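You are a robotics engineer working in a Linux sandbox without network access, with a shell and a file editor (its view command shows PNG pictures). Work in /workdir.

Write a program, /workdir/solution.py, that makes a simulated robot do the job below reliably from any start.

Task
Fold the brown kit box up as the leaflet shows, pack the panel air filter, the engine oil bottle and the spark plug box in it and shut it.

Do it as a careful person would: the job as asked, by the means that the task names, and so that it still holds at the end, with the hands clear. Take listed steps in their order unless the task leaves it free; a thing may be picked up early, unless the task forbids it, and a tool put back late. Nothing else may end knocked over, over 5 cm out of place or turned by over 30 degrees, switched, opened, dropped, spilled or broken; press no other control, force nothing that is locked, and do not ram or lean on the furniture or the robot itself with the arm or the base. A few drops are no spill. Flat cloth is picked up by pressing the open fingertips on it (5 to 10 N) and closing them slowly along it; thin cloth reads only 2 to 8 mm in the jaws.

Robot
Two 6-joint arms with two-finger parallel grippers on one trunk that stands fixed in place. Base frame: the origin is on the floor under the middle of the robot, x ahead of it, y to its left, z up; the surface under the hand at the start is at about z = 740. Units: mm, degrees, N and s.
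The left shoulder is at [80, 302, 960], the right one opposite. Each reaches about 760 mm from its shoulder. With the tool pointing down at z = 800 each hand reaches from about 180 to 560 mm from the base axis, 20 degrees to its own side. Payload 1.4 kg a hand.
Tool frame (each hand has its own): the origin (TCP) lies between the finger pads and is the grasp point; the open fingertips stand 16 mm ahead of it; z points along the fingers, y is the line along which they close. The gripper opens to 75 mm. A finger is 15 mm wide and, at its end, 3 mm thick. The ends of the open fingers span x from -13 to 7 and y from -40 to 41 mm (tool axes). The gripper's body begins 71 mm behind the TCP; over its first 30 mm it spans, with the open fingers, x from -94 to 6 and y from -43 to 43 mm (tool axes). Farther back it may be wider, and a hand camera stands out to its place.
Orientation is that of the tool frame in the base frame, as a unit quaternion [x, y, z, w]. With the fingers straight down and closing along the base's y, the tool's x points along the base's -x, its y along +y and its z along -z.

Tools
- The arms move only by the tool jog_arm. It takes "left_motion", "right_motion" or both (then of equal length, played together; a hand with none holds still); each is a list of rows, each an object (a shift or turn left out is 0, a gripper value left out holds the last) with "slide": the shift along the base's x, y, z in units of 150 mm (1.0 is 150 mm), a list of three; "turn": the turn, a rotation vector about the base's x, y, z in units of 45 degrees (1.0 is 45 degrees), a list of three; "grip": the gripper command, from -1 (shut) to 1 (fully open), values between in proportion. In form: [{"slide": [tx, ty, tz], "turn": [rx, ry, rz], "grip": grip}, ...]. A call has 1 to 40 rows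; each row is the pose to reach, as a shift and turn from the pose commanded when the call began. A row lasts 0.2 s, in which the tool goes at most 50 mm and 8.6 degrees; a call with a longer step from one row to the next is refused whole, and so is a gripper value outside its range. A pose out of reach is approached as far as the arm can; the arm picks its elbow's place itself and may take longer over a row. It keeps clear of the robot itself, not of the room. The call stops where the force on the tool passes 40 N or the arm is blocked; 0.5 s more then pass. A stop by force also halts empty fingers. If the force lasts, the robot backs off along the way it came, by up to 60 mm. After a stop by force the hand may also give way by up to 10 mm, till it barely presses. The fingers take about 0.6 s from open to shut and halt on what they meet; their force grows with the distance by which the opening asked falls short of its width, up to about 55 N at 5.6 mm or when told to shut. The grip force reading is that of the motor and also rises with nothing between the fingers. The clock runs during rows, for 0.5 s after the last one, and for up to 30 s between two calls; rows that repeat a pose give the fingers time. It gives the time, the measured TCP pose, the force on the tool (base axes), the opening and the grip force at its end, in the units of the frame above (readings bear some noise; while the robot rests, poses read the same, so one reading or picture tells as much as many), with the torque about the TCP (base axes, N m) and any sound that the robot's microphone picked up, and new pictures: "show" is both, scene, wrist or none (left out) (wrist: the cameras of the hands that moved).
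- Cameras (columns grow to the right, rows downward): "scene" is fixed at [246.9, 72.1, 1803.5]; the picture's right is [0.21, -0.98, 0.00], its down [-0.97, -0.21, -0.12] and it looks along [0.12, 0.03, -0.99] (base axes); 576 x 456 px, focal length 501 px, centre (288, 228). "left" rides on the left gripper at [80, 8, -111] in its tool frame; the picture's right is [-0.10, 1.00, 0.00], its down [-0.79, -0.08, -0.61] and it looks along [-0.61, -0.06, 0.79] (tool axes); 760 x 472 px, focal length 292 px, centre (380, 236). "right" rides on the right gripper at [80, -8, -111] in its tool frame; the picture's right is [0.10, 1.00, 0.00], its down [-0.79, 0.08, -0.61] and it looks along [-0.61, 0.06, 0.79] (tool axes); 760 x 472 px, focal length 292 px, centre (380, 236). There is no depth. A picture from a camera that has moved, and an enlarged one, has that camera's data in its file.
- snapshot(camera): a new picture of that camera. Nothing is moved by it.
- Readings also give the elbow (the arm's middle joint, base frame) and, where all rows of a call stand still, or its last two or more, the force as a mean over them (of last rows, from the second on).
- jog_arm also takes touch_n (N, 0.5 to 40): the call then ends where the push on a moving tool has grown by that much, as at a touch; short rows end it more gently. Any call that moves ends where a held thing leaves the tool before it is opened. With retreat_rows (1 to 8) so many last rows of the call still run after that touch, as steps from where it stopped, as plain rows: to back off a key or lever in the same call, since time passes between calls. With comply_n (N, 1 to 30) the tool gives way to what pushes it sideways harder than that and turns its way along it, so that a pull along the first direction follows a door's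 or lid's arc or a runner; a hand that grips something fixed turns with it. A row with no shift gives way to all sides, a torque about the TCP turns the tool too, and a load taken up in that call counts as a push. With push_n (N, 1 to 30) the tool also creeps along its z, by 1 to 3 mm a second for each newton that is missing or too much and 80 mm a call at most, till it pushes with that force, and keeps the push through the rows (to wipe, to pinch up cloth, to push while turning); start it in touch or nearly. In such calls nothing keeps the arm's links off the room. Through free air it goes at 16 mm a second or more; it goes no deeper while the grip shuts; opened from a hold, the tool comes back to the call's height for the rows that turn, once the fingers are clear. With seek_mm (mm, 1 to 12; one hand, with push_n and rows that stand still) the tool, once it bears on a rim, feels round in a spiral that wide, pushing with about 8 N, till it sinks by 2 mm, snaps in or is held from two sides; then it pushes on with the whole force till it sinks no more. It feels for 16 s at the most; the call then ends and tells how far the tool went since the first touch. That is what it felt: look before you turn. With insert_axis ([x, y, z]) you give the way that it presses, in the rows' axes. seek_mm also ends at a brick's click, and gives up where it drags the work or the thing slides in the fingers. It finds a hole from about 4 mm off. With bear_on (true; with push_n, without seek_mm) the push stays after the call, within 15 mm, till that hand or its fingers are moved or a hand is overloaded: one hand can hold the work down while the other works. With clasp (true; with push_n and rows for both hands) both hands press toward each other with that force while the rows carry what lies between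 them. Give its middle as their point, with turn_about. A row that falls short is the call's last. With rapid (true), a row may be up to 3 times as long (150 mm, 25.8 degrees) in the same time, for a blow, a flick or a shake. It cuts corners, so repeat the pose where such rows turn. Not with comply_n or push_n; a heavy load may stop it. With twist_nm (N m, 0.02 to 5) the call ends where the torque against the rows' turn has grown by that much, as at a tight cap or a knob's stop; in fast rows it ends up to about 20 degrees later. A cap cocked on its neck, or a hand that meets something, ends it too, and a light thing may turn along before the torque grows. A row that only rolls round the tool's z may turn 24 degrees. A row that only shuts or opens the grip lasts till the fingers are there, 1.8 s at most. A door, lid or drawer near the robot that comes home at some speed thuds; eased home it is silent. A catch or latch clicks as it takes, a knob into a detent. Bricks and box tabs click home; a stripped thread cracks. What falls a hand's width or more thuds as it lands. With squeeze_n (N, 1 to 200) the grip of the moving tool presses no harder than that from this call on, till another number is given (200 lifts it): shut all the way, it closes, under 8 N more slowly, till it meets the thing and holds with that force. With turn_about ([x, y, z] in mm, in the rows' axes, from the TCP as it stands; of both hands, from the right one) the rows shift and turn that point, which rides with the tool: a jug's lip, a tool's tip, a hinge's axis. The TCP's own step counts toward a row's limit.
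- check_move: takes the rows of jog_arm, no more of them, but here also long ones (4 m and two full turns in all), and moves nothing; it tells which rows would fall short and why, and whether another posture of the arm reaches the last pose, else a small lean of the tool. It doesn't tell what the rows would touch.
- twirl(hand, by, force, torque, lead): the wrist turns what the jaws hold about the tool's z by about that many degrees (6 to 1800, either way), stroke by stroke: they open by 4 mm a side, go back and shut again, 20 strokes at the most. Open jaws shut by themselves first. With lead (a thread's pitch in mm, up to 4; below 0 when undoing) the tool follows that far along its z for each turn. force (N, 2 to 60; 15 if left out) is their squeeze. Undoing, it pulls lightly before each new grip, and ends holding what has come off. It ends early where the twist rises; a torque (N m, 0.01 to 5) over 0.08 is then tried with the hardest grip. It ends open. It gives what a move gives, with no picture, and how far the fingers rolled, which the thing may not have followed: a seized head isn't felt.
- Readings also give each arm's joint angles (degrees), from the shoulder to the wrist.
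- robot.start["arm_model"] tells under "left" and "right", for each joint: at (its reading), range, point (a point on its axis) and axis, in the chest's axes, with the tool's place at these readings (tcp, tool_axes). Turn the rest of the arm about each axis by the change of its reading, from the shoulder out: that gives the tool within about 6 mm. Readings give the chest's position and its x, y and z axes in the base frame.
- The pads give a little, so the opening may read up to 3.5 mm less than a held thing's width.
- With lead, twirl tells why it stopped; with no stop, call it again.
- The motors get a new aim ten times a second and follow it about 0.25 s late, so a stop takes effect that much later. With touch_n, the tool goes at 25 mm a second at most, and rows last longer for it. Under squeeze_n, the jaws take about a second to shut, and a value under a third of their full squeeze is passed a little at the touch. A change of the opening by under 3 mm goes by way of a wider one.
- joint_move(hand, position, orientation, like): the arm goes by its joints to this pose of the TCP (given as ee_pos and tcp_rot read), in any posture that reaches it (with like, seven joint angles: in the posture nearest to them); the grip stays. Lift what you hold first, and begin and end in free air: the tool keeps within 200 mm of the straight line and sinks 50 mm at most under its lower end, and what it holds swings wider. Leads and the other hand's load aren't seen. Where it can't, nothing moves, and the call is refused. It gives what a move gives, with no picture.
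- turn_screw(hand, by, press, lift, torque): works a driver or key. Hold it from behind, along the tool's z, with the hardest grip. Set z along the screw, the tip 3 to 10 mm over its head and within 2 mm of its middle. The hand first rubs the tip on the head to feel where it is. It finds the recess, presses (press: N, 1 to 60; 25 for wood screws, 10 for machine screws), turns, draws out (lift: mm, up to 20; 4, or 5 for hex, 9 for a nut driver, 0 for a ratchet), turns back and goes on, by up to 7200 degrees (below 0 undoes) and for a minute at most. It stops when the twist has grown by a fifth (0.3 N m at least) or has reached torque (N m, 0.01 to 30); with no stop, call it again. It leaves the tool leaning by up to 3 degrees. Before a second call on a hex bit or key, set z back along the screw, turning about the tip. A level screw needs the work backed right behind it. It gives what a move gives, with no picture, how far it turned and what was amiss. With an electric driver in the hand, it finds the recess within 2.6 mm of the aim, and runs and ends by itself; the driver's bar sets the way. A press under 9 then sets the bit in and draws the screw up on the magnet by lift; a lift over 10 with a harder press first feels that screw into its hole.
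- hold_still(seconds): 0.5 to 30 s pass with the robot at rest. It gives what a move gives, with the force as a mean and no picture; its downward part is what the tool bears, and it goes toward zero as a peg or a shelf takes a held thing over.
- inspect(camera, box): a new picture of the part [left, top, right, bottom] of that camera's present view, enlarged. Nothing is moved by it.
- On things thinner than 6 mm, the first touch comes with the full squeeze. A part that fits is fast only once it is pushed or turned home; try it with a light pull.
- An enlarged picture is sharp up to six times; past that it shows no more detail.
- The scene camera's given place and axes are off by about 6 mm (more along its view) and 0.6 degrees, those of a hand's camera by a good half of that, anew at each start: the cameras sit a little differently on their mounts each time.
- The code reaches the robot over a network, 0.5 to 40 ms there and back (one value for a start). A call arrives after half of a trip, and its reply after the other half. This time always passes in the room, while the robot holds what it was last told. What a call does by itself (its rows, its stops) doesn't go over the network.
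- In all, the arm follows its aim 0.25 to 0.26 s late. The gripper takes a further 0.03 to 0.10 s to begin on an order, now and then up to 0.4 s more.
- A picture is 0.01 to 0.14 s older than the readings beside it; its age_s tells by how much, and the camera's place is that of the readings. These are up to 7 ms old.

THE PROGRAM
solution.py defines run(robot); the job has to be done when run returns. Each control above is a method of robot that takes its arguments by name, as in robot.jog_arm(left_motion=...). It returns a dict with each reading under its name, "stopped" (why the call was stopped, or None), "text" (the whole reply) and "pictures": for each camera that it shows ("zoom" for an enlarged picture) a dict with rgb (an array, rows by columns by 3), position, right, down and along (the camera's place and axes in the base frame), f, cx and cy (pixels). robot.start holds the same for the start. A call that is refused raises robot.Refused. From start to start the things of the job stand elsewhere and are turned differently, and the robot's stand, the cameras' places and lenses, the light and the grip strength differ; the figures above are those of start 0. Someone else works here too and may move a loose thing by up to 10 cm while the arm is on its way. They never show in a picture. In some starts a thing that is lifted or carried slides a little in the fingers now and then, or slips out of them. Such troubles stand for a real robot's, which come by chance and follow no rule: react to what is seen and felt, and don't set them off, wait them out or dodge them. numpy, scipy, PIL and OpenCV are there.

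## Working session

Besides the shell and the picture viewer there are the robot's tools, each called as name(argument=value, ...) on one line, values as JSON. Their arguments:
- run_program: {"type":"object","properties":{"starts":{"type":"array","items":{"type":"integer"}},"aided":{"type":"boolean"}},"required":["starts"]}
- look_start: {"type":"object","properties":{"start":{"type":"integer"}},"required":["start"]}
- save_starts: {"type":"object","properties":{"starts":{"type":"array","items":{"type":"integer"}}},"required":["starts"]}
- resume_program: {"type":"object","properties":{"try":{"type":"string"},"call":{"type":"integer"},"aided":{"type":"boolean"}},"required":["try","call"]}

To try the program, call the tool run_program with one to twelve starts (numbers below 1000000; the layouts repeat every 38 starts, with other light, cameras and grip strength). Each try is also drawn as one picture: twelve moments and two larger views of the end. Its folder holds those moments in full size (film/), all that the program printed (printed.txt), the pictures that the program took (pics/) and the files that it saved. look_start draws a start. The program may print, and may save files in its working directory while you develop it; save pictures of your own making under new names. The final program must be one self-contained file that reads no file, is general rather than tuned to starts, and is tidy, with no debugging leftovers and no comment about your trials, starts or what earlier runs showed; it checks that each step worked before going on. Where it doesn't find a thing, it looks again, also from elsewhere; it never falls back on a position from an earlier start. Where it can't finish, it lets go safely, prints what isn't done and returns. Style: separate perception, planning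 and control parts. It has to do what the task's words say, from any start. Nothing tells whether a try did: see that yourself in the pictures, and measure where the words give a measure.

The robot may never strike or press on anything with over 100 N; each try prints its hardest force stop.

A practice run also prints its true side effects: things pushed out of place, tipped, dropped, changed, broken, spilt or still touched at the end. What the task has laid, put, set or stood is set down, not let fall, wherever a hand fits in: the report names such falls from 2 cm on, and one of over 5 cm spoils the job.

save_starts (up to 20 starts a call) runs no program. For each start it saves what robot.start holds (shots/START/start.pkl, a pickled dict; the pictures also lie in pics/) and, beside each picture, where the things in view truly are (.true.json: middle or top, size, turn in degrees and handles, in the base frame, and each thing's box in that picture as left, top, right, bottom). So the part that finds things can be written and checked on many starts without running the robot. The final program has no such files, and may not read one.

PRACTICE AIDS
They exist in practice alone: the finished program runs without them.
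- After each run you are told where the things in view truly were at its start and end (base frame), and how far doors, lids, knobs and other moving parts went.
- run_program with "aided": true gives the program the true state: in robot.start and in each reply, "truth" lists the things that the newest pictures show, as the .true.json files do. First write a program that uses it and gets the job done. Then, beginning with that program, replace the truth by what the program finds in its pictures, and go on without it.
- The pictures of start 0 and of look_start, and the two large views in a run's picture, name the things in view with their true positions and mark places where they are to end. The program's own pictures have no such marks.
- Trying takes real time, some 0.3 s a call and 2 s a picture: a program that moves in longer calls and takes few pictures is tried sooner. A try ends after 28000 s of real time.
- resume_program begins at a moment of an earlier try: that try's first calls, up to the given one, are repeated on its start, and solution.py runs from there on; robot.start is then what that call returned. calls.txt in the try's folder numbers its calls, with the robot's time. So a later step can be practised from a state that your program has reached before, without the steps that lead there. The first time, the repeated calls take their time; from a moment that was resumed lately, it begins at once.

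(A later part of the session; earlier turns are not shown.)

```bash
cd /workdir && ./sm 135 && cat runs/135_start50554/log.txt | cut -c1-220 | tail -60
```

```text
40794: lid=94 tuck=85 Lw=89 Rw=89  cl=4 rolls=2 tk=1 OK;
50008: lid=95 tuck=84 Lw=89 Rw=89  cl=4 rolls=2 tk=1  move the spark plug box aside: the spark plug box has moved;OK;
50047: lid=96 tuck=83 Lw=89 Rw=89  cl=4 rolls=2 tk=1 OK;
50086: lid=94 tuck=85 Lw=89 Rw=89  cl=4 rolls=2 tk=1  move the panel air filter aside: the panel air filter has moved;OK;
50125: lid=94 tuck=86 Lw=89 Rw=89  cl=4 rolls=2 tk=1 OK;
50242: lid=94 tuck=85 Lw=89 Rw=89  cl=4 rolls=2 tk=1 OK;
50281: lid=94 tuck=85 Lw=89 Rw=89  cl=4 rolls=2 tk=1 OK;
50398: lid=94 tuck=85 Lw=89 Rw=89  cl=4 rolls=2 tk=1  move the engine oil bottle aside: stopped in row 2 (right hand): the held thing left the tool; the comma;OK;
50437: lid=94 tuck=85 Lw=89 Rw=89  cl=4 rolls=2 tk=1  pack the engine oil bottle: stopped in row 2 (right hand): the held thing left the tool; the commanded p;OK;
50515: lid=95 tuck=84 Lw=89 Rw=89  cl=4 rolls=2 tk=1 OK;
50554:  cl=0 rolls=0 tk=0  fold the front wall up: stopped in row 15 (right hand): the force on the tool passed its limit at 40 N (; set the box in its place, facing the robot: a place is out of the right hand's reach; set the box in its place, facing the robot: a place is out of the right hand's reach; set the box in its place, facing the robot: a place is out of the right hand's reach; set the box in its place, facing the robot: a place is out of the right hand's reach; set the box in its place, facing the robot: a place is out of the right hand's reach; set the box in its place, facing the robot: a place is out of the right hand's reach; set the box in its place, facing the robot: a place is out of the right hand's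 reach; set the box in its place, facing the robot: a place is out of the right hand's reach; set the box in its place, facing the robot: a place is out of the right hand's reach;Stopped: could not set the box in its place, facing the robot. Not done: folding the box, packing the pan;
50593: lid=94 tuck=85 Lw=89 Rw=89  cl=4 rolls=2 tk=1 OK;
frame (-8.1,1.0,0.1) box (377.3,92.3,119.2) bench 410.0 425.0
71 65s move the spark plug box aside
 true (377.4,92.3,119.2) | err (0.4,0.3,-0.0) q0.78
95 93s move the engine oil bottle aside
 true (377.4,92.3,119.2) | err (0.1,0.1,-0.1) q0.77
134 138s move the panel air filter aside
 true (377.4,92.3,119.2) | err (0.1,0.1,-0.0) q0.77
158 164s slide the blank between the hands
 true (405.2,10.8,174.8) | err (0.2,0.2,0.1) q0.99
182 186s pry the front wall off the table
 true (405.2,10.9,174.8) F=14 | err (0.7,0.2,0.0) q0.99
203 214s pry the lid off the table
 true (405.1,10.8,174.7) F=14 lid=18 | err (0.3,-0.0,0.1) q0.99
224 246s fold the back wall up
 true (407.6,20.0,175.4) F=14 B=76 | err (0.5,0.1,-0.0) q0.97
252 293s fold the front wall up
Trying to fold the front wall up: stopped in row 15 (right hand): the force on the tool passed its limit at 40 N (the readings are from after the stop); the commanded pose is now the measured one
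 NOTE 263 left hand out of reach, approached as far as the arm can row 5 (row 5: the arm would meet the other arm; short by 20.0 mm and 0.0 degrees)
 NOTE 264 left hand out of reach, approached as far as the arm can row 1 (row 1: the arm would meet the other arm; short by 22.0 mm and 0.0 degrees)
 true (408.2,16.7,175.4) F=75 B=74 | err (1.2,0.0,0.1) q0.95
275 331s set the box in its place, facing the robot
Trying to set the box in its place, facing the robot: a place is out of the right hand's reach
 true (408.2,16.7,175.4) F=75 B=74 | err (0.8,0.0,0.1) q0.94
283 343s set the box in its place, facing the robot
Trying to set the box in its place, facing the robot: a place is out of the right hand's reach
 true (408.2,16.7,175.4) F=75 B=74 | err (1.4,0.0,0.1) q0.95
291 353s set the box in its place, facing the robot
Trying to set the box in its place, facing the robot: a place is out of the right hand's reach
 true (408.2,16.7,175.4) F=75 B=74 | err (1.6,-0.0,0.1) q0.94
299 363s set the box in its place, facing the robot
Trying to set the box in its place, facing the robot: a place is out of the right hand's reach
 true (408.2,16.7,175.4) F=75 B=74 | err (1.3,0.0,0.1) q0.94
307 373s set the box in its place, facing the robot
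Trying to set the box in its place, facing the robot: a place is out of the right hand's reach
 true (408.2,16.7,175.4) F=75 B=74 | err (1.2,0.1,0.2) q0.93
315 383s set the box in its place, facing the robot
Trying to set the box in its place, facing the robot: a place is out of the right hand's reach
 true (408.2,16.7,175.4) F=75 B=74 | err (0.7,0.2,0.1) q0.94
323 393s set the box in its place, facing the robot
Trying to set the box in its place, facing the robot: a place is out of the right hand's reach
 true (408.2,16.7,175.4) F=75 B=74 | err (1.5,0.1,0.2) q0.94
331 403s set the box in its place, facing the robot
Trying to set the box in its place, facing the robot: a place is out of the right hand's reach
 true (408.2,16.7,175.4) F=75 B=74 | err (1.2,-0.1,0.1) q0.94
339 413s set the box in its place, facing the robot
Trying to set the box in its place, facing the robot: a place is out of the right hand's reach
 true (408.2,16.7,175.4) F=75 B=74 | err (0.7,0.0,0.1) q0.94
347 423s set the box in its place, facing the robot
Stopped: could not set the box in its place, facing the robot. Not done: folding the box, packing the panel air filter, packing the engine oil bottle, packing the spark plug box, shutting the lid.
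end call 347 clock 423 real 546
```

```bash
cd /workdir && sed -n 1,345p src/h_skills.py
```

```text
# ======================================================================================================
# Control: handling the parts
# ======================================================================================================

def sight_part(world, part, hand, above):
    """Finds a part with the camera of the hand above it; if need be, from nearer the robot or from the side."""
    for shift in ((0, 0, 0), (-60, 0, 0), (-20, -70 * SIDE[hand], 30)):
        world.arms.move({hand: pose(place=shift) @ above})
        if seen := find_part(world.snapshot(hand), part):
            return seen
    raise Mishap(f"the {part.name} isn't under the hand")


def take_part(world, part, hand, frame, hold):
    """Looks at a part once more from just above it and grips it. Gives the frame that it was taken in."""
    arms, above = world.arms, raised(frame @ hold, HOVER)
    arms.swing(hand, above)
    arms.grip(hand, 75)
    world.parts[part] = seen = sight_part(world, part, hand, above)
    found = min((seen.pose, seen.pose @ planar(0, 0, 180)), key=lambda T: apart(T, frame)[1])
    if apart(found, frame).max() > 25 or not arms.model[hand].reaches(found @ hold, 1):
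        raise Mishap(f"the {part.name} has moved")
    _, width, height = seen.size
    arms.move({hand: [Aim(raised(found @ hold, height + 8), opening=min(width + 30, 75)), found @ hold]})
    bumped = np.linalg.norm(arms.force(hand)) > 18
    arms.pinch(hand, f"the {part.name}", PART_SQUEEZE, (width - 6, width + 6))
    if bumped:
        raise Mishap(f"the hand pushed something on its way down to the {part.name}")
    return found


def carry_part(world, part, hand, path, pile=0):
    """Takes the held part along a path and sets it down at the end, if need be on a pile of up to the given height.

    If the way is blocked, it is set down again at the start.
    """
    arms, width, passed = world.arms, world.arms.opening(hand), [world.arms.goal[hand].T]
    try:
        for T in path[:-1]:
            arms.move({hand: T}, carrying=True)
            passed.append(T)
        for aim in (12, 0):
            arms.move({hand: raised(path[-1], aim)}, speed=70, carrying=True)
            height = arms.where(hand)[2, 3] - path[-1][2, 3]
            if height > aim + 5:
                break
        if height > pile + 7:
            raise Mishap(f"something lies under the {part.name}")
    except Mishap:
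        if arms.opening(hand) > width - 4:
            arms.move({hand: passed[::-1]}, speed=100, carrying=True)
        raise
    if height > 7:
        arms.move({hand: raised(path[-1], height)}, carrying=True)
    arms.grip(hand, width + max(4, width / 6))
    arms.move({hand: raised(path[-1], 80)})


def carrying_height(world):
    return 12 + max(seen.size[2] for seen in world.parts.values())


def pull_part(world, part):
    plan = plan_pull(world.arms.model, world.parts[part])
    if plan is None:
        raise Mishap(f"the {part.name} is out of reach")
    (hand, start, end), arms = plan, world.arms
    arms.swing(hand, drawn_back(raised(start, 25), 45))
    arms.move({hand: Aim(raised(start, 15), opening=0)})
    level = arms.feel_table({hand: start})[hand] + 3
    arms.move({hand: [raised(start, level), raised(end, level)]}, speed=70)
    arms.move({hand: [raised(blend(end, start, 0.2), height) for height in (10, 60)]})


def park_part(world, part):
    """Lays a part down beside the place of work, turned so that it can be packed from there."""
    plan = plan_parking(world.arms.model, world.parts[part], taken_cells(world, part))
    if plan is None:
        return pull_part(world, part)
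    hand, frame, hold, spot = plan
    frame, height = take_part(world, part, hand, frame, hold), carrying_height(world)
    return carry_part(world, part, hand, [raised(frame @ hold, height), raised(spot @ hold, height), spot @ hold])


def pack_part(world, part):
    seen = world.parts[part]
    grasp, _ = plan_packing(world, world.box, seen)
    if grasp is None:
        park_part(world, part)
        return
    hand, frame, hold = grasp
    frame, height = take_part(world, part, hand, frame, hold), carrying_height(world)
    slot, beside = slot_pose(world.box, part, seen.size), beside_box(world.box, hand)
    way = [raised(frame, height), beside, raised(slot @ planar(-6, 0, 0), 70), raised(slot, 45), slot]
    world.brought.add(part)
    carry_part(world, part, hand, [T @ hold for T in way], pile=WALL - 10 - seen.size[2])
    world.arms.move({hand: raised(beside @ planar(-30, -100 * SIDE[hand], 0) @ hold, 38)})


# ======================================================================================================
# Control: moving the blank and raising its front and back walls
# ======================================================================================================

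def slide_blank(world):
    """Slides the flat blank between two fingertips that stand on the table."""
    arms, pairs = world.arms, NOOK_PAIRS if max(world.folds.values()) < 7 else NOOK_PAIRS[:1]
    plan = next(filter(None, (plan_slide(world, pairs, clearance) for clearance in (45, 22, 0))), None)
    if plan is None:
        raise Mishap("the blank is out of the hands' reach")
    choice, fingers, way = plan
    world.slides[choice] += 1
    first, last = ({finger.hand: finger.pose(station) for finger in fingers} for station in (way[0], way[-1]))
    along = [first] + [{finger.hand: finger.pose(station, -4) for finger in fingers} for station in way]
    for hand in HANDS:
        arms.swing(hand, raised(first[hand], 60))
    arms.move({hand: Aim(raised(first[hand], 10), opening=0) for hand in HANDS}, settle=3)
    levels = arms.feel_table(first)
    for poses in along:
        arms.move({hand: raised(poses[hand], levels[hand] - 0.2) for hand in HANDS}, speed=60)
        for hand in HANDS:  # a fingertip that drags on the table digs in, unless it is eased off
            levels[hand] += np.clip((arms.force(hand)[2] - 5) / 3, 0, 2)
    world.box = way[-1]
    arms.move({hand: [raised(blend(along[-1][hand], last[hand], 0.5), 3), raised(last[hand], 50)] for hand in HANDS})


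def arc(u, crease, radius, angle, behind=0.0):
    """A place behind a flap that turns up about a crease along u."""
    return np.array([u, crease + radius * cos(angle) + behind * sin(angle), radius * sin(angle) - behind * cos(angle)])


def arc_force(angle, turning, inward=0.0):
    return np.array([0, -turning * sin(angle) - inward * cos(angle), turning * cos(angle) - inward * sin(angle)])


class Pin:
    """A shut hand that pins the box to the table with its fingertips."""

    def __init__(self, world, hand, place, stance, point=(6, 2, 16), press=20):
        self.arms, self.hand, self.side = world.arms, hand, Side(world.box, hand)
        self.place, self.stance, self.point, self.press = np.add(place, CARD / 2 * EZ), stance, point, press

    def above(self, height, outward=0):
        return self.side.aim(self.place + [0, outward, height], self.stance, self.point, opening=0)

    def against(self, force=(0, 0, 0)):
        """Presses down and takes up most of the force that the other hand exerts."""
        return self.side.aim(self.place, self.stance, self.point, (-0.7 * force[0], 0.7 * force[1], -self.press), 0)

    def take(self):
        self.arms.move({self.hand: self.above(12)}, settle=2)
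        self.arms.move({self.hand: [self.above(-1.5), self.against()]}, speed=80)

    def leave(self, height=80, outward=0):
        self.arms.move({self.hand: [self.above(0), self.above(12), self.above(height, outward)]})


def pry(world, hand, pin, length, stages, lift, opening, curl=0.0):
    """Lifts a flat flap by friction on its cut edge, so far that it keeps a gap for a fingertip.

    The outer finger does that, across from the pin. Each stage is an angle to reach and a thrust on the edge.
    """
    arms, side = world.arms, Side(world.box, hand)

    def pad(angle, gap=0, height=0, force=(0, 0, 0)):
        radius = length * (1 - curl * (angle / 40) ** 2) + gap
        place = arc(pin.place[0], 59, radius, angle, CARD / 2) + height * EZ
        return side.aim(place, (0, 5.5), (0, opening / 2, 16), force, opening)

    arms.swing(hand, pad(0, 6, 70).T)
    arms.move({hand: pad(0, 5, 10)}, settle=1)
    level = arms.feel_table({hand: pad(0, 5).T})[hand]
    for top, thrust in stages:
        arms.move({hand: [pad(0, 5, level - 1), pad(0, -8, level - 1)]}, speed=40)
        angles = np.r_[0, np.linspace(0, top, 5)]
        forces = [arc_force(angle, lift * min(1, angle / 14) - 3 * (angle == 0), thrust) for angle in angles]
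        arms.move({hand: [pad(angle, 0, level, force) for angle, force in zip(angles, forces)],
                   pin.hand: [pin.against(force) for force in forces]}, speed=90)
        arms.move({hand: [pad(top / 3, force=arc_force(0, 0, thrust / 2)), pad(top / 4, 8)],
                   pin.hand: [pin.against()] * 2}, speed=80)
    arms.move({hand: [pad(0, 14, 45), pad(0, 20, 130)]})


def pry_front_wall(world):
    pin = Pin(world, "right", (-25, 20, 0), (15, 25), (6, 0, 16), 22)
    world.arms.swing(pin.hand, pin.above(90).T)
    pin.take()
    pry(world, "left", pin, 58.4, ((22, 14), (29, 12)), lift=4.7, opening=70)
    pin.leave(90)


def pry_lid(world):
    pin = Pin(world, "left", (-20, 15, 0), (20, 55))
    world.arms.swing(pin.hand, pin.above(80).T)
    pin.take()
    pry(world, "right", pin, WALL + LID + TUCK, ((26, 7.5), (42, 7)), lift=1.3, opening=40, curl=0.08)
    pin.leave()


class Pusher:
    """A shut hand whose tip gets under the front or back wall and turns it about its crease."""
    NEAREST = 350  # any nearer to the robot, the hand's camera would meet the base plate

    def __init__(self, world, hand, u, last_lean):
        self.arms, self.hand, self.side = world.arms, hand, Side(world.box, hand)
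        self.u, self.last_lean = u, last_lean

    def tip(self, v, z, lean=58, force=(0, 0, 0)):
        """Far out to the side the wrist is turned toward the robot, away from what stands at the table's back."""
        u = max(self.u, self.NEAREST - self.side.point((0, v, 0))[0])
        return self.side.aim((u, v, z), (20, lean, np.interp(v, (200, 290), (0, -22))), (3, 0, 16), force, 0)

    def behind(self, angle, force=(0, 0, 0)):
        return self.tip(*arc(0, 59, 49, angle, 4)[1:], np.interp(angle, (20, 138), (58, self.last_lean)), force)

    def wedge(self, pin):
        self.arms.move({self.hand: self.tip(126, 3)}, speed=80)
        self.arms.move({self.hand: [self.tip(116, 3), self.tip(108, 4)],
                        pin.hand: [pin.against(), pin.against((0, -8, 0))]}, speed=60)

    def turn(self, pin, first, last):
        angles = np.linspace(first, last, 2 + int((last - first) / 10))
        forces = [arc_force(angle, min(5.3, (angle - first) / 4 + 1)) for angle in angles]
        self.arms.move({self.hand: list(map(self.behind, angles, forces)), pin.hand: list(map(pin.against, forces))},
                       speed=80)

    def release(self, pin, last):
        angles = np.linspace(last, 0.45 * last, 6)[1:]
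        self.arms.move({self.hand: list(map(self.behind, angles)), pin.hand: [pin.against()] * 5}, speed=100)


def fold_back_wall(world):
    """Lifts the lid out of the way and bends the back wall well past upright, since it springs back."""
    arms, push = world.arms, Pusher(world, "right", -20, 35)
    pin = Pin(world, "left", (-10, 5, 0), (0, 50), (0, 2, 16))
    arms.swing(pin.hand, pin.above(80).T)
    arms.swing(push.hand, push.tip(330, 70, 50).T)
    pin.take()
    arms.move({push.hand: [push.tip(315, 20, 50), push.tip(300, 8)]}, settle=1)
    lifting = ((20, 140), (40, 140), (58, 130), (66, 95), (66, 40))
    arms.move({push.hand: [push.tip(255, 12)] + [push.tip(*arc(0, 117, r, angle, 3)[1:]) for angle, r in lifting]})
    push.wedge(pin)
    push.turn(pin, 12, 80)
    push.release(pin, 80)
    pin.leave(15)
    pin = Pin(world, "left", (-10, 45, 0), (0, 54), (0, 2, 16))
    pin.take()
    push.turn(pin, 40, 145)
    pin.leave(25, 30)
    arms.move({pin.hand: [pin.side.aim(arc(-10, -14, 95, angle, 3) + 36 * EZ, (10, 70)) for angle in (15, 35, 55, 70)]})
    arms.wait(3)
    arms.move({pin.hand: pin.above(40, 30)})
    pin.take()
    push.release(pin, 145)
    arms.move({push.hand: [push.tip(140, 30), push.tip(260, 80, 40)]})
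    pin.leave(70, 100)


def over_the_lid(world):
    """The way of the right hand to the middle of the box that lies crosswise."""
    side = Side(world.box, "right")
    return [side.aim((-60, 260, 260), (28, 20)).T, side.aim((-35, 10, 250), (28, 0)).T]


def fold_front_wall(world):
    arms, push = world.arms, Pusher(world, "left", -30, 52)
    pin = Pin(world, "right", (-30, 10, 0), (28, 0), (6, 0, 16))
    arms.swing(push.hand, push.tip(170, 80).T)
    arms.move({pin.hand: over_the_lid(world) + [pin.above(150)]})
    pin.take()
    arms.move({push.hand: push.tip(140, 25)}, settle=1)
    push.wedge(pin)
    push.turn(pin, 12, 145)
    arms.wait(8)
    push.release(pin, 145)
    arms.move({push.hand: [push.tip(140, 40), push.tip(200, 120, 40)]})
    pin.leave(100)
    arms.move({pin.hand: over_the_lid(world)[::-1]})


def carry_box(world, goal):
    """Takes the box by its front wall and sets it down at a goal where it faces the robot."""
    arms, start, wall = world.arms, world.box, world.folds["front"]
    crosswise, level = apart(start, goal)[1] > 40, 48 if world.brought else 30  # the fingers stay above packed parts
    grasp = rot(EX, 90 - wall) @ rot(EY, 25) @ rot(EZ, 180) @ DOWN

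    def grip(box, height, opening=None):
        return Aim(box @ tool_at(grasp, (40, -59 - height * cos(wall), height * sin(wall))), opening=opening)

    if crosswise:
        arms.move({"right": over_the_lid(world)})
    else:
        arms.swing("right", grip(start, 110).T)
    arms.move({"right": grip(start, 90, 60)}, settle=1)
    arms.move({"right": grip(start, level)})
    arms.pinch("right", "the front wall")
    way = [grip(blend(start, goal, t), level + 1) for t in np.linspace(0, 1, 9)]
    arms.move({"right": way}, speed=80, carrying=True)
    world.box = goal
    arms.grip("right", 50)
    arms.move({"right": grip(goal, 120)})


# ======================================================================================================
# Control: the ears and the side walls
# ======================================================================================================

# Pitch, lean, turn and roll of the hand with the back (1) or front (-1) ear at 0, 60, 110 and 150 degrees.
EAR_STANCES = {1: ((10, 35, 35, 38), (55, 45, 20, 5), (0, 0, 0, 0), (0, -15, -45, -60)),
               -1: ((35, 25, 5, -5), (10, 20, 25, 24), (0, 0, 0, 0), (-60, -55, -40, -20))}


def ear_aim(side, end, angle, push=0):
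    """The shut fingertips behind the back or front ear as it stands at an angle."""
    wall, radius, height = 80 - 4 * end, np.interp(angle, (60, 110), (44, 41)), np.interp(angle, (80, 140), (24, 10))
    _, v, inward = arc(0, 90, radius, angle, 4)
    place = end * (59 + height * cos(wall) - inward * sin(wall)), v, height * sin(wall) + inward * cos(wall)
    stance = [np.interp(angle, (0, 60, 110, 150), values) for values in EAR_STANCES[end]]
    return side.aim(place, stance, force=(-end * push * cos(angle), -push * sin(angle), 0), opening=0)


def fold_ears(world, hand):
    """Lays those ears of one side that still stand out flat against their walls, from where they spring back."""
    arms, side = world.arms, Side(world.box, hand)
    pin = Pin(world, other(hand), (-10, 125, 0), (20, 30), press=14)
    arms.swing(pin.hand, pin.above(90).T)
    pin.take()

    def fold(end, far, near):
        start = ear_aim(side, end, -25)
        arms.swing(hand, pose(place=side.vector(far)) @ start.T)
        arms.move({hand: [Aim(pose(place=side.vector(near)) @ start.T, opening=0), start]})
        arms.move({hand: [ear_aim(side, end, angle, np.clip(angle / 15, 0, 1.5)) for angle in range(-10, 171, 15)]})
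        arms.wait(6)

    if world.folds[hand + " back ear"] < EAR_IN:
        fold(1, (-10, 50, 65), (0, 30, 0))
        easing_off = [ear_aim(side, 1, angle) for angle in range(150, 59, -15)]
        arms.move({hand: easing_off + [side.aim((0, 150, 80), (30, 30))]})
    if world.folds[hand + " front ear"] < EAR_IN:
        fold(-1, (0, 0, 80), (0, 0, 45))
        way_back = ((150, 8), (130, 18), (110, 20), (90, 22), (90, 70))
        arms.move({hand: [raised(ear_aim(side, -1, angle).T, z) for angle, z in way_back]})
    pin.leave(90)
```

```bash
cd /workdir && W=260 ./dt 135_start50554 250 292; cat src/b_arm.py
```

```text
253 fold_front_wall SW l[-27 170 81]F[0 0 -2]o0.0 
254 fold_front_wall l[-27 170 80]F[0 -1 -1]o0.0 r[-25 10 154]F[-1 0 -2]o0.0 
255 take l[-27 170 80]F[0 0 -1]o0.0 r[-26 9 16]F[0 0 -1]o0.0 
256 take l[-28 170 80]F[1 0 -2]o0.0 r[-30 12 0]F[0 1 -19]o0.0 
257 fold_front_wall l[-28 141 26]F[1 0 -2]o0.0 r[-31 13 0]F[0 1 -19]o0.0 
258 wedge l[-28 127 4]F[0 0 -2]o0.0 r[-30 13 0]F[0 2 -19]o0.0 
259 wedge l[-28 108 5]F[-1 0 2]o0.0 r[-30 9 1]F[-1 -2 -20]o0.0 
 STOP 260 stopped in row 15 (right hand): the force on the tool passed its limit at 40 N (the readings are from after th
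260 turn l[-29 25 33]F[2 -3 -4]o0.0 r[-27 11 4]F[1 0 -4]o0.0 RFe=-10 F=139 LFe=-10 y=16
# Trying to fold the front wall up: stopped in row 15 (right hand): the force on the tool passed its limit at 40 N (the readings are from after the stop)
261 withdraw l[-28 22 37]F[0 -3 -3]o9.9 r[-27 11 4]F[-1 -1 -3]o0.0 RFe=-8 LFe=-8
262 withdraw l[-47 60 73]F[2 1 0]o19.6 r[-27 11 4]F[0 0 -5]o0.0 RFe=-1 F=75
# NOTE 263 left hand out of reach, approached as far as the arm can row 5 (row 5: the arm would meet the other arm; short by 20.0 mm and 0.0 degrees)
263 withdraw l[-48 60 141]F[1 1 1]o29.7 r[-27 11 4]F[0 -1 -4]o0.0 
# NOTE 264 left hand out of reach, approached as far as the arm can row 1 (row 1: the arm would meet the other arm; short by 22.0 mm and 0.0 degrees)
264 withdraw l[-47 61 142]F[0 0 1]o31.5 r[-27 11 4]F[0 0 -5]o0.0 
265 withdraw l[-47 61 142]F[0 -1 1]o31.5 r[-27 10 4]F[1 -3 -3]o10.1 B=74
266 withdraw l[-47 61 142]F[-1 0 1]o31.5 r[-54 12 54]F[-1 0 0]o20.0 
267 withdraw l[-47 61 142]F[1 0 2]o31.5 r[-57 13 143]F[-1 2 0]o30.1 
268 withdraw l[-46 61 142]F[0 0 0]o31.5 r[-60 14 240]F[2 -4 2]o40.0 LFe=-1
269 rest SW r[-61 14 240]F[2 -3 2]o40.0 
270 rest l[-195 327 259]F[0 0 1]o0.0 r[-60 14 241]F[2 -3 1]o40.0 
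271 rest SW 
272 rest r[-138 391 258]F[0 0 1]o0.0 
# 275 331s set the box in its place, facing the robot
276 carry_box r[-36 10 250]F[3 -4 3]o0.0 
# Trying to set the box in its place, facing the robot: a place is out of the right hand's reach
277 withdraw r[-36 10 249]F[-1 3 -1]o9.9 
278 withdraw r[-60 11 303]F[2 -4 3]o20.0 
279 rest SW 
280 rest r[-136 389 258]F[-1 0 -1]o0.0 
# 283 343s set the box in its place, facing the robot
284 carry_box r[-36 9 249]F[2 -4 2]o0.0 
# Trying to set the box in its place, facing the robot: a place is out of the right hand's reach
285 withdraw r[-36 9 248]F[-2 3 -2]o9.9 
286 withdraw r[-60 10 301]F[2 -4 2]o19.8 
287 rest SW 
288 rest r[-137 388 259]F[-1 -1 -2]o0.0 
# 291 353s set the box in its place, facing the robot
292 carry_box r[-36 11 249]F[2 -4 3]o0.0 
# Trying to set the box in its place, facing the robot: a place is out of the right hand's reach
# ======================================================================================================
# Models: the arms
# ======================================================================================================

HANDS = ("left", "right")
CAMERAS = ("scene", *HANDS)
SIDE = {"left": 1.0, "right": -1.0}
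SHOULDER = {hand: np.array([60, 300 * s, 960]) for hand, s in SIDE.items()}
DOWN = np.diag([-1.0, 1.0, -1.0])
TIP = (0, 0, 16)
JOINT_LOW = np.array([-148, -88, 25, -88, 2, -110.0])
JOINT_HIGH = np.array([173, 118, 175, 88, 178, 110.0])
JOINT_ZERO = np.array([0, 0, 90, 0, 90, 0.0])
JOINT_POINTS = np.array([[0, 0, 0], [20, 0, 0], [20, 0, 264], [265, 0, 324], [339, 0, 324], [374.3, 0, 324]])
LINK_MASSES = ((1, 1.5, (20, 0, 132)), (2, 1.0, (140, 0, 318)), (3, 0.47, (320, 0, 360)),
               (4, 0.4, (342, 0, 326)), (5, 0.7, (420, 0, 320)))
MOTOR_GIVE = np.array([0.17, 0.15, 0.11, 3.4, 4.3, 4.8])  # degrees per N m, seen in the readings
LINK_GIVE = np.array([0.12, 0.03, 0.10, 0.35, 0.4, 0.45])  # degrees per N m, not seen in them
DEAD_BAND = np.array([0.08, 0.18, 0.16, 0.3, 0.33, 0.35])  # degrees by which friction holds a joint back
HAND_CORNERS = np.array([(x, y * s, z) for s in (1, -1) for x, y, z in (
    (6, 0, 16), (6, 45, -55), (-94, 45, -55), (-94, 45, -101), (6, 45, -101), (97, 22, -104), (97, 22, -134),
    (-10, 35, -190))], float)


def other(hand):
    return HANDS[hand == "left"]


def tool_at(R, place, point=TIP):
    """The pose of the tool, turned by R, that brings one of its points to a place."""
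    return pose(R, np.asarray(place, float) - R @ np.asarray(point, float))


def joint_axes(hand):
    return np.array([-SIDE[hand] * EZ, EY, EY, EY, SIDE[hand] * EZ, -SIDE[hand] * EX])


def link_poses(hand, q):
    turns = map(hinge, JOINT_POINTS + SHOULDER[hand], joint_axes(hand), q - JOINT_ZERO)
    return list(itertools.accumulate(turns, np.matmul))


def forward(hand, q):
    return link_poses(hand, q)[-1] @ pose(np.c_[-EZ, EY, EX], SHOULDER[hand] + [505.3, 0, 280])


def inverse(hand, T):
    """The joint angles for a pose of the tool, or None where it is out of reach."""
    s = SIDE[hand]
    wrist = apply(T, [-44, 0, -166.3]) - SHOULDER[hand]
    heading = np.degrees(np.arctan2(wrist[1], wrist[0]))
    R = rot(EZ, -heading) @ T[:3, :3]
    swing = np.degrees(np.arcsin(np.clip(R[1, 2], -1, 1)))
    pitch = np.degrees(np.arctan2(-R[2, 2], R[0, 2]))
    rest = rot(EZ, -swing) @ rot(EY, -pitch) @ R
    roll = np.degrees(np.arctan2(rest[2, 1], rest[1, 1]))
    out, up = np.hypot(wrist[0], wrist[1]) - 20 - 74 * cos(pitch), wrist[2] + 74 * sin(pitch)
    upper, fore, span = 264.0, np.hypot(245, 60), np.hypot(out, up)
    if not abs(upper - fore) < span < upper + fore:
        return None
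    lean = np.degrees(np.arctan2(out, up) - np.arccos((upper**2 + span**2 - fore**2) / (2 * upper * span)))
    elbow = np.degrees(np.arccos((span**2 - upper**2 - fore**2) / (2 * upper * fore)) + np.arctan2(60, 245))
    return np.array([-s * heading, lean, elbow, pitch - lean - elbow + 90, 90 + s * swing, -s * roll])


def joint_lines(hand, links):
    points = [apply(link, point) for link, point in zip(links, JOINT_POINTS + SHOULDER[hand])]
    return np.array(points), np.array([link[:3, :3] @ axis for link, axis in zip(links, joint_axes(hand))])


def joint_torques(hand, q, wrench):
    """The joint torques (N m) that match a force and a torque (N mm) at the TCP."""
    points, axes = joint_lines(hand, link_poses(hand, q))
    return np.c_[np.cross(axes, forward(hand, q)[:3, 3] - points), axes] @ wrench / 1000


def gravity_torques(hand, q):
    links = link_poses(hand, q)
    points, axes = joint_lines(hand, links)
    torques, borne, moment = np.zeros(6), 0.0, np.zeros(3)
    for j, mass, centre in LINK_MASSES[::-1]:
        borne += mass
        moment += mass * apply(links[j], SHOULDER[hand] + centre)
        lever = moment - borne * points[j]
        torques[j] = 9.81e-3 * (lever[0] * axes[j, 1] - lever[1] * axes[j, 0])
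    return torques


class ArmModel:
    """Where an arm's tool and camera truly are for given motor readings, learnt from views of the blank.

    The parameters are the shoulder's pose, the joints' offsets, the camera's mount and the joints' sag.
    """
    MEAN = np.r_[np.zeros(18), 0, 0.02, 0.06, 0.4, 0.3, 0]
    SPREAD = np.r_[20, 20, 10, 1, 1, 0.3, 2, 1, 1, 4, 4, 4, 4, 4, 6, 0.35, 0.35, 0.35, 0.01, 0.02, 0.04, 0.1, 0.2, 0.01]
    PLAY = np.array([0, 0, 0, 0.08, 0.08, 0])
    VIEW_NOISE = np.array([0.5, 0.5, 0.4, 0.12, 0.12, 0.12])

    def __init__(self, hand, given_mount):
        self.hand, self.given_mount = hand, given_mount
        self.set(self.MEAN)

    def set(self, x):
        foot = pose(place=SHOULDER[self.hand] - 40 * EZ)
        self.x, self.offsets, self.sag = x, x[6:12], x[18:]
        self.base = foot @ small_pose(x[:6]) @ inv(foot)
        self.mount = self.given_mount @ small_pose(x[12:18])

    def bend(self, torques):
        return self.offsets + self.sag * torques + self.PLAY * np.tanh(torques / 0.03)

    def tool(self, q, torques=None):
        torques = gravity_torques(self.hand, q) if torques is None else torques
        return self.base @ forward(self.hand, q + self.bend(torques))

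    def joints(self, T):
        q = inverse(self.hand, inv(self.base) @ T)
        return None if q is None else q - self.bend(gravity_torques(self.hand, q - self.offsets))

    def reaches(self, T, margin=5):
        """Whether a pose lies within the joints' ranges and keeps the hand off the robot's own base plate."""
        q = inverse(self.hand, inv(self.base) @ T)
        if q is None or min(*(q - self.offsets - JOINT_LOW), *(JOINT_HIGH - q + self.offsets)) < margin:
            return False
        corners = apply(inv(self.base) @ T, HAND_CORNERS)
        return np.hypot((corners[:, 0] - 150).clip(0), (abs(corners[:, 2] - 830) - 45).clip(0)).min() > 25

    def learn(self, views):
        """Fits the parameters to pairs of joint readings and measured camera poses."""
        loads = [gravity_torques(self.hand, q) for q, _ in views]

        def misfit(x):
            self.set(x)
            gaps = [pose_gap(self.tool(q, load), camera @ inv(self.mount)) for (q, camera), load in zip(views, loads)]
            return np.r_[np.ravel(gaps / self.VIEW_NOISE), (x - self.MEAN) / self.SPREAD]

        self.set(least_squares(misfit, self.x + 1e-3, method="lm", x_scale=self.SPREAD).x)


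def room_around(T, points):
    """The least gap between some points and an open hand with its camera, taken as balls."""
    balls = apply(T, [(-10, 0, -20), (-50, 0, -78), (0, 0, -140), (85, 0, -118)])
    return (np.linalg.norm(points[:, None] - balls, axis=2) - (45, 62, 55, 32)).min()


def room_between(models, poses):
    """The least gap between the two hands and wrists, taken as balls, for poses that are within reach."""
    balls, radii = [], np.array([35, 55, 38])
    for hand, T in poses.items():
        wrist = models[hand].base @ link_poses(hand, inverse(hand, inv(models[hand].base) @ T))[3]
        balls.append(np.r_[apply(T, [(-44, 0, -150), (-55, 0, -78)]), apply(wrist, [SHOULDER[hand] + [399, 0, 390]])])
    return (np.linalg.norm(balls[0][:, None] - balls[1], axis=2) - radii - radii[:, None]).min()
```

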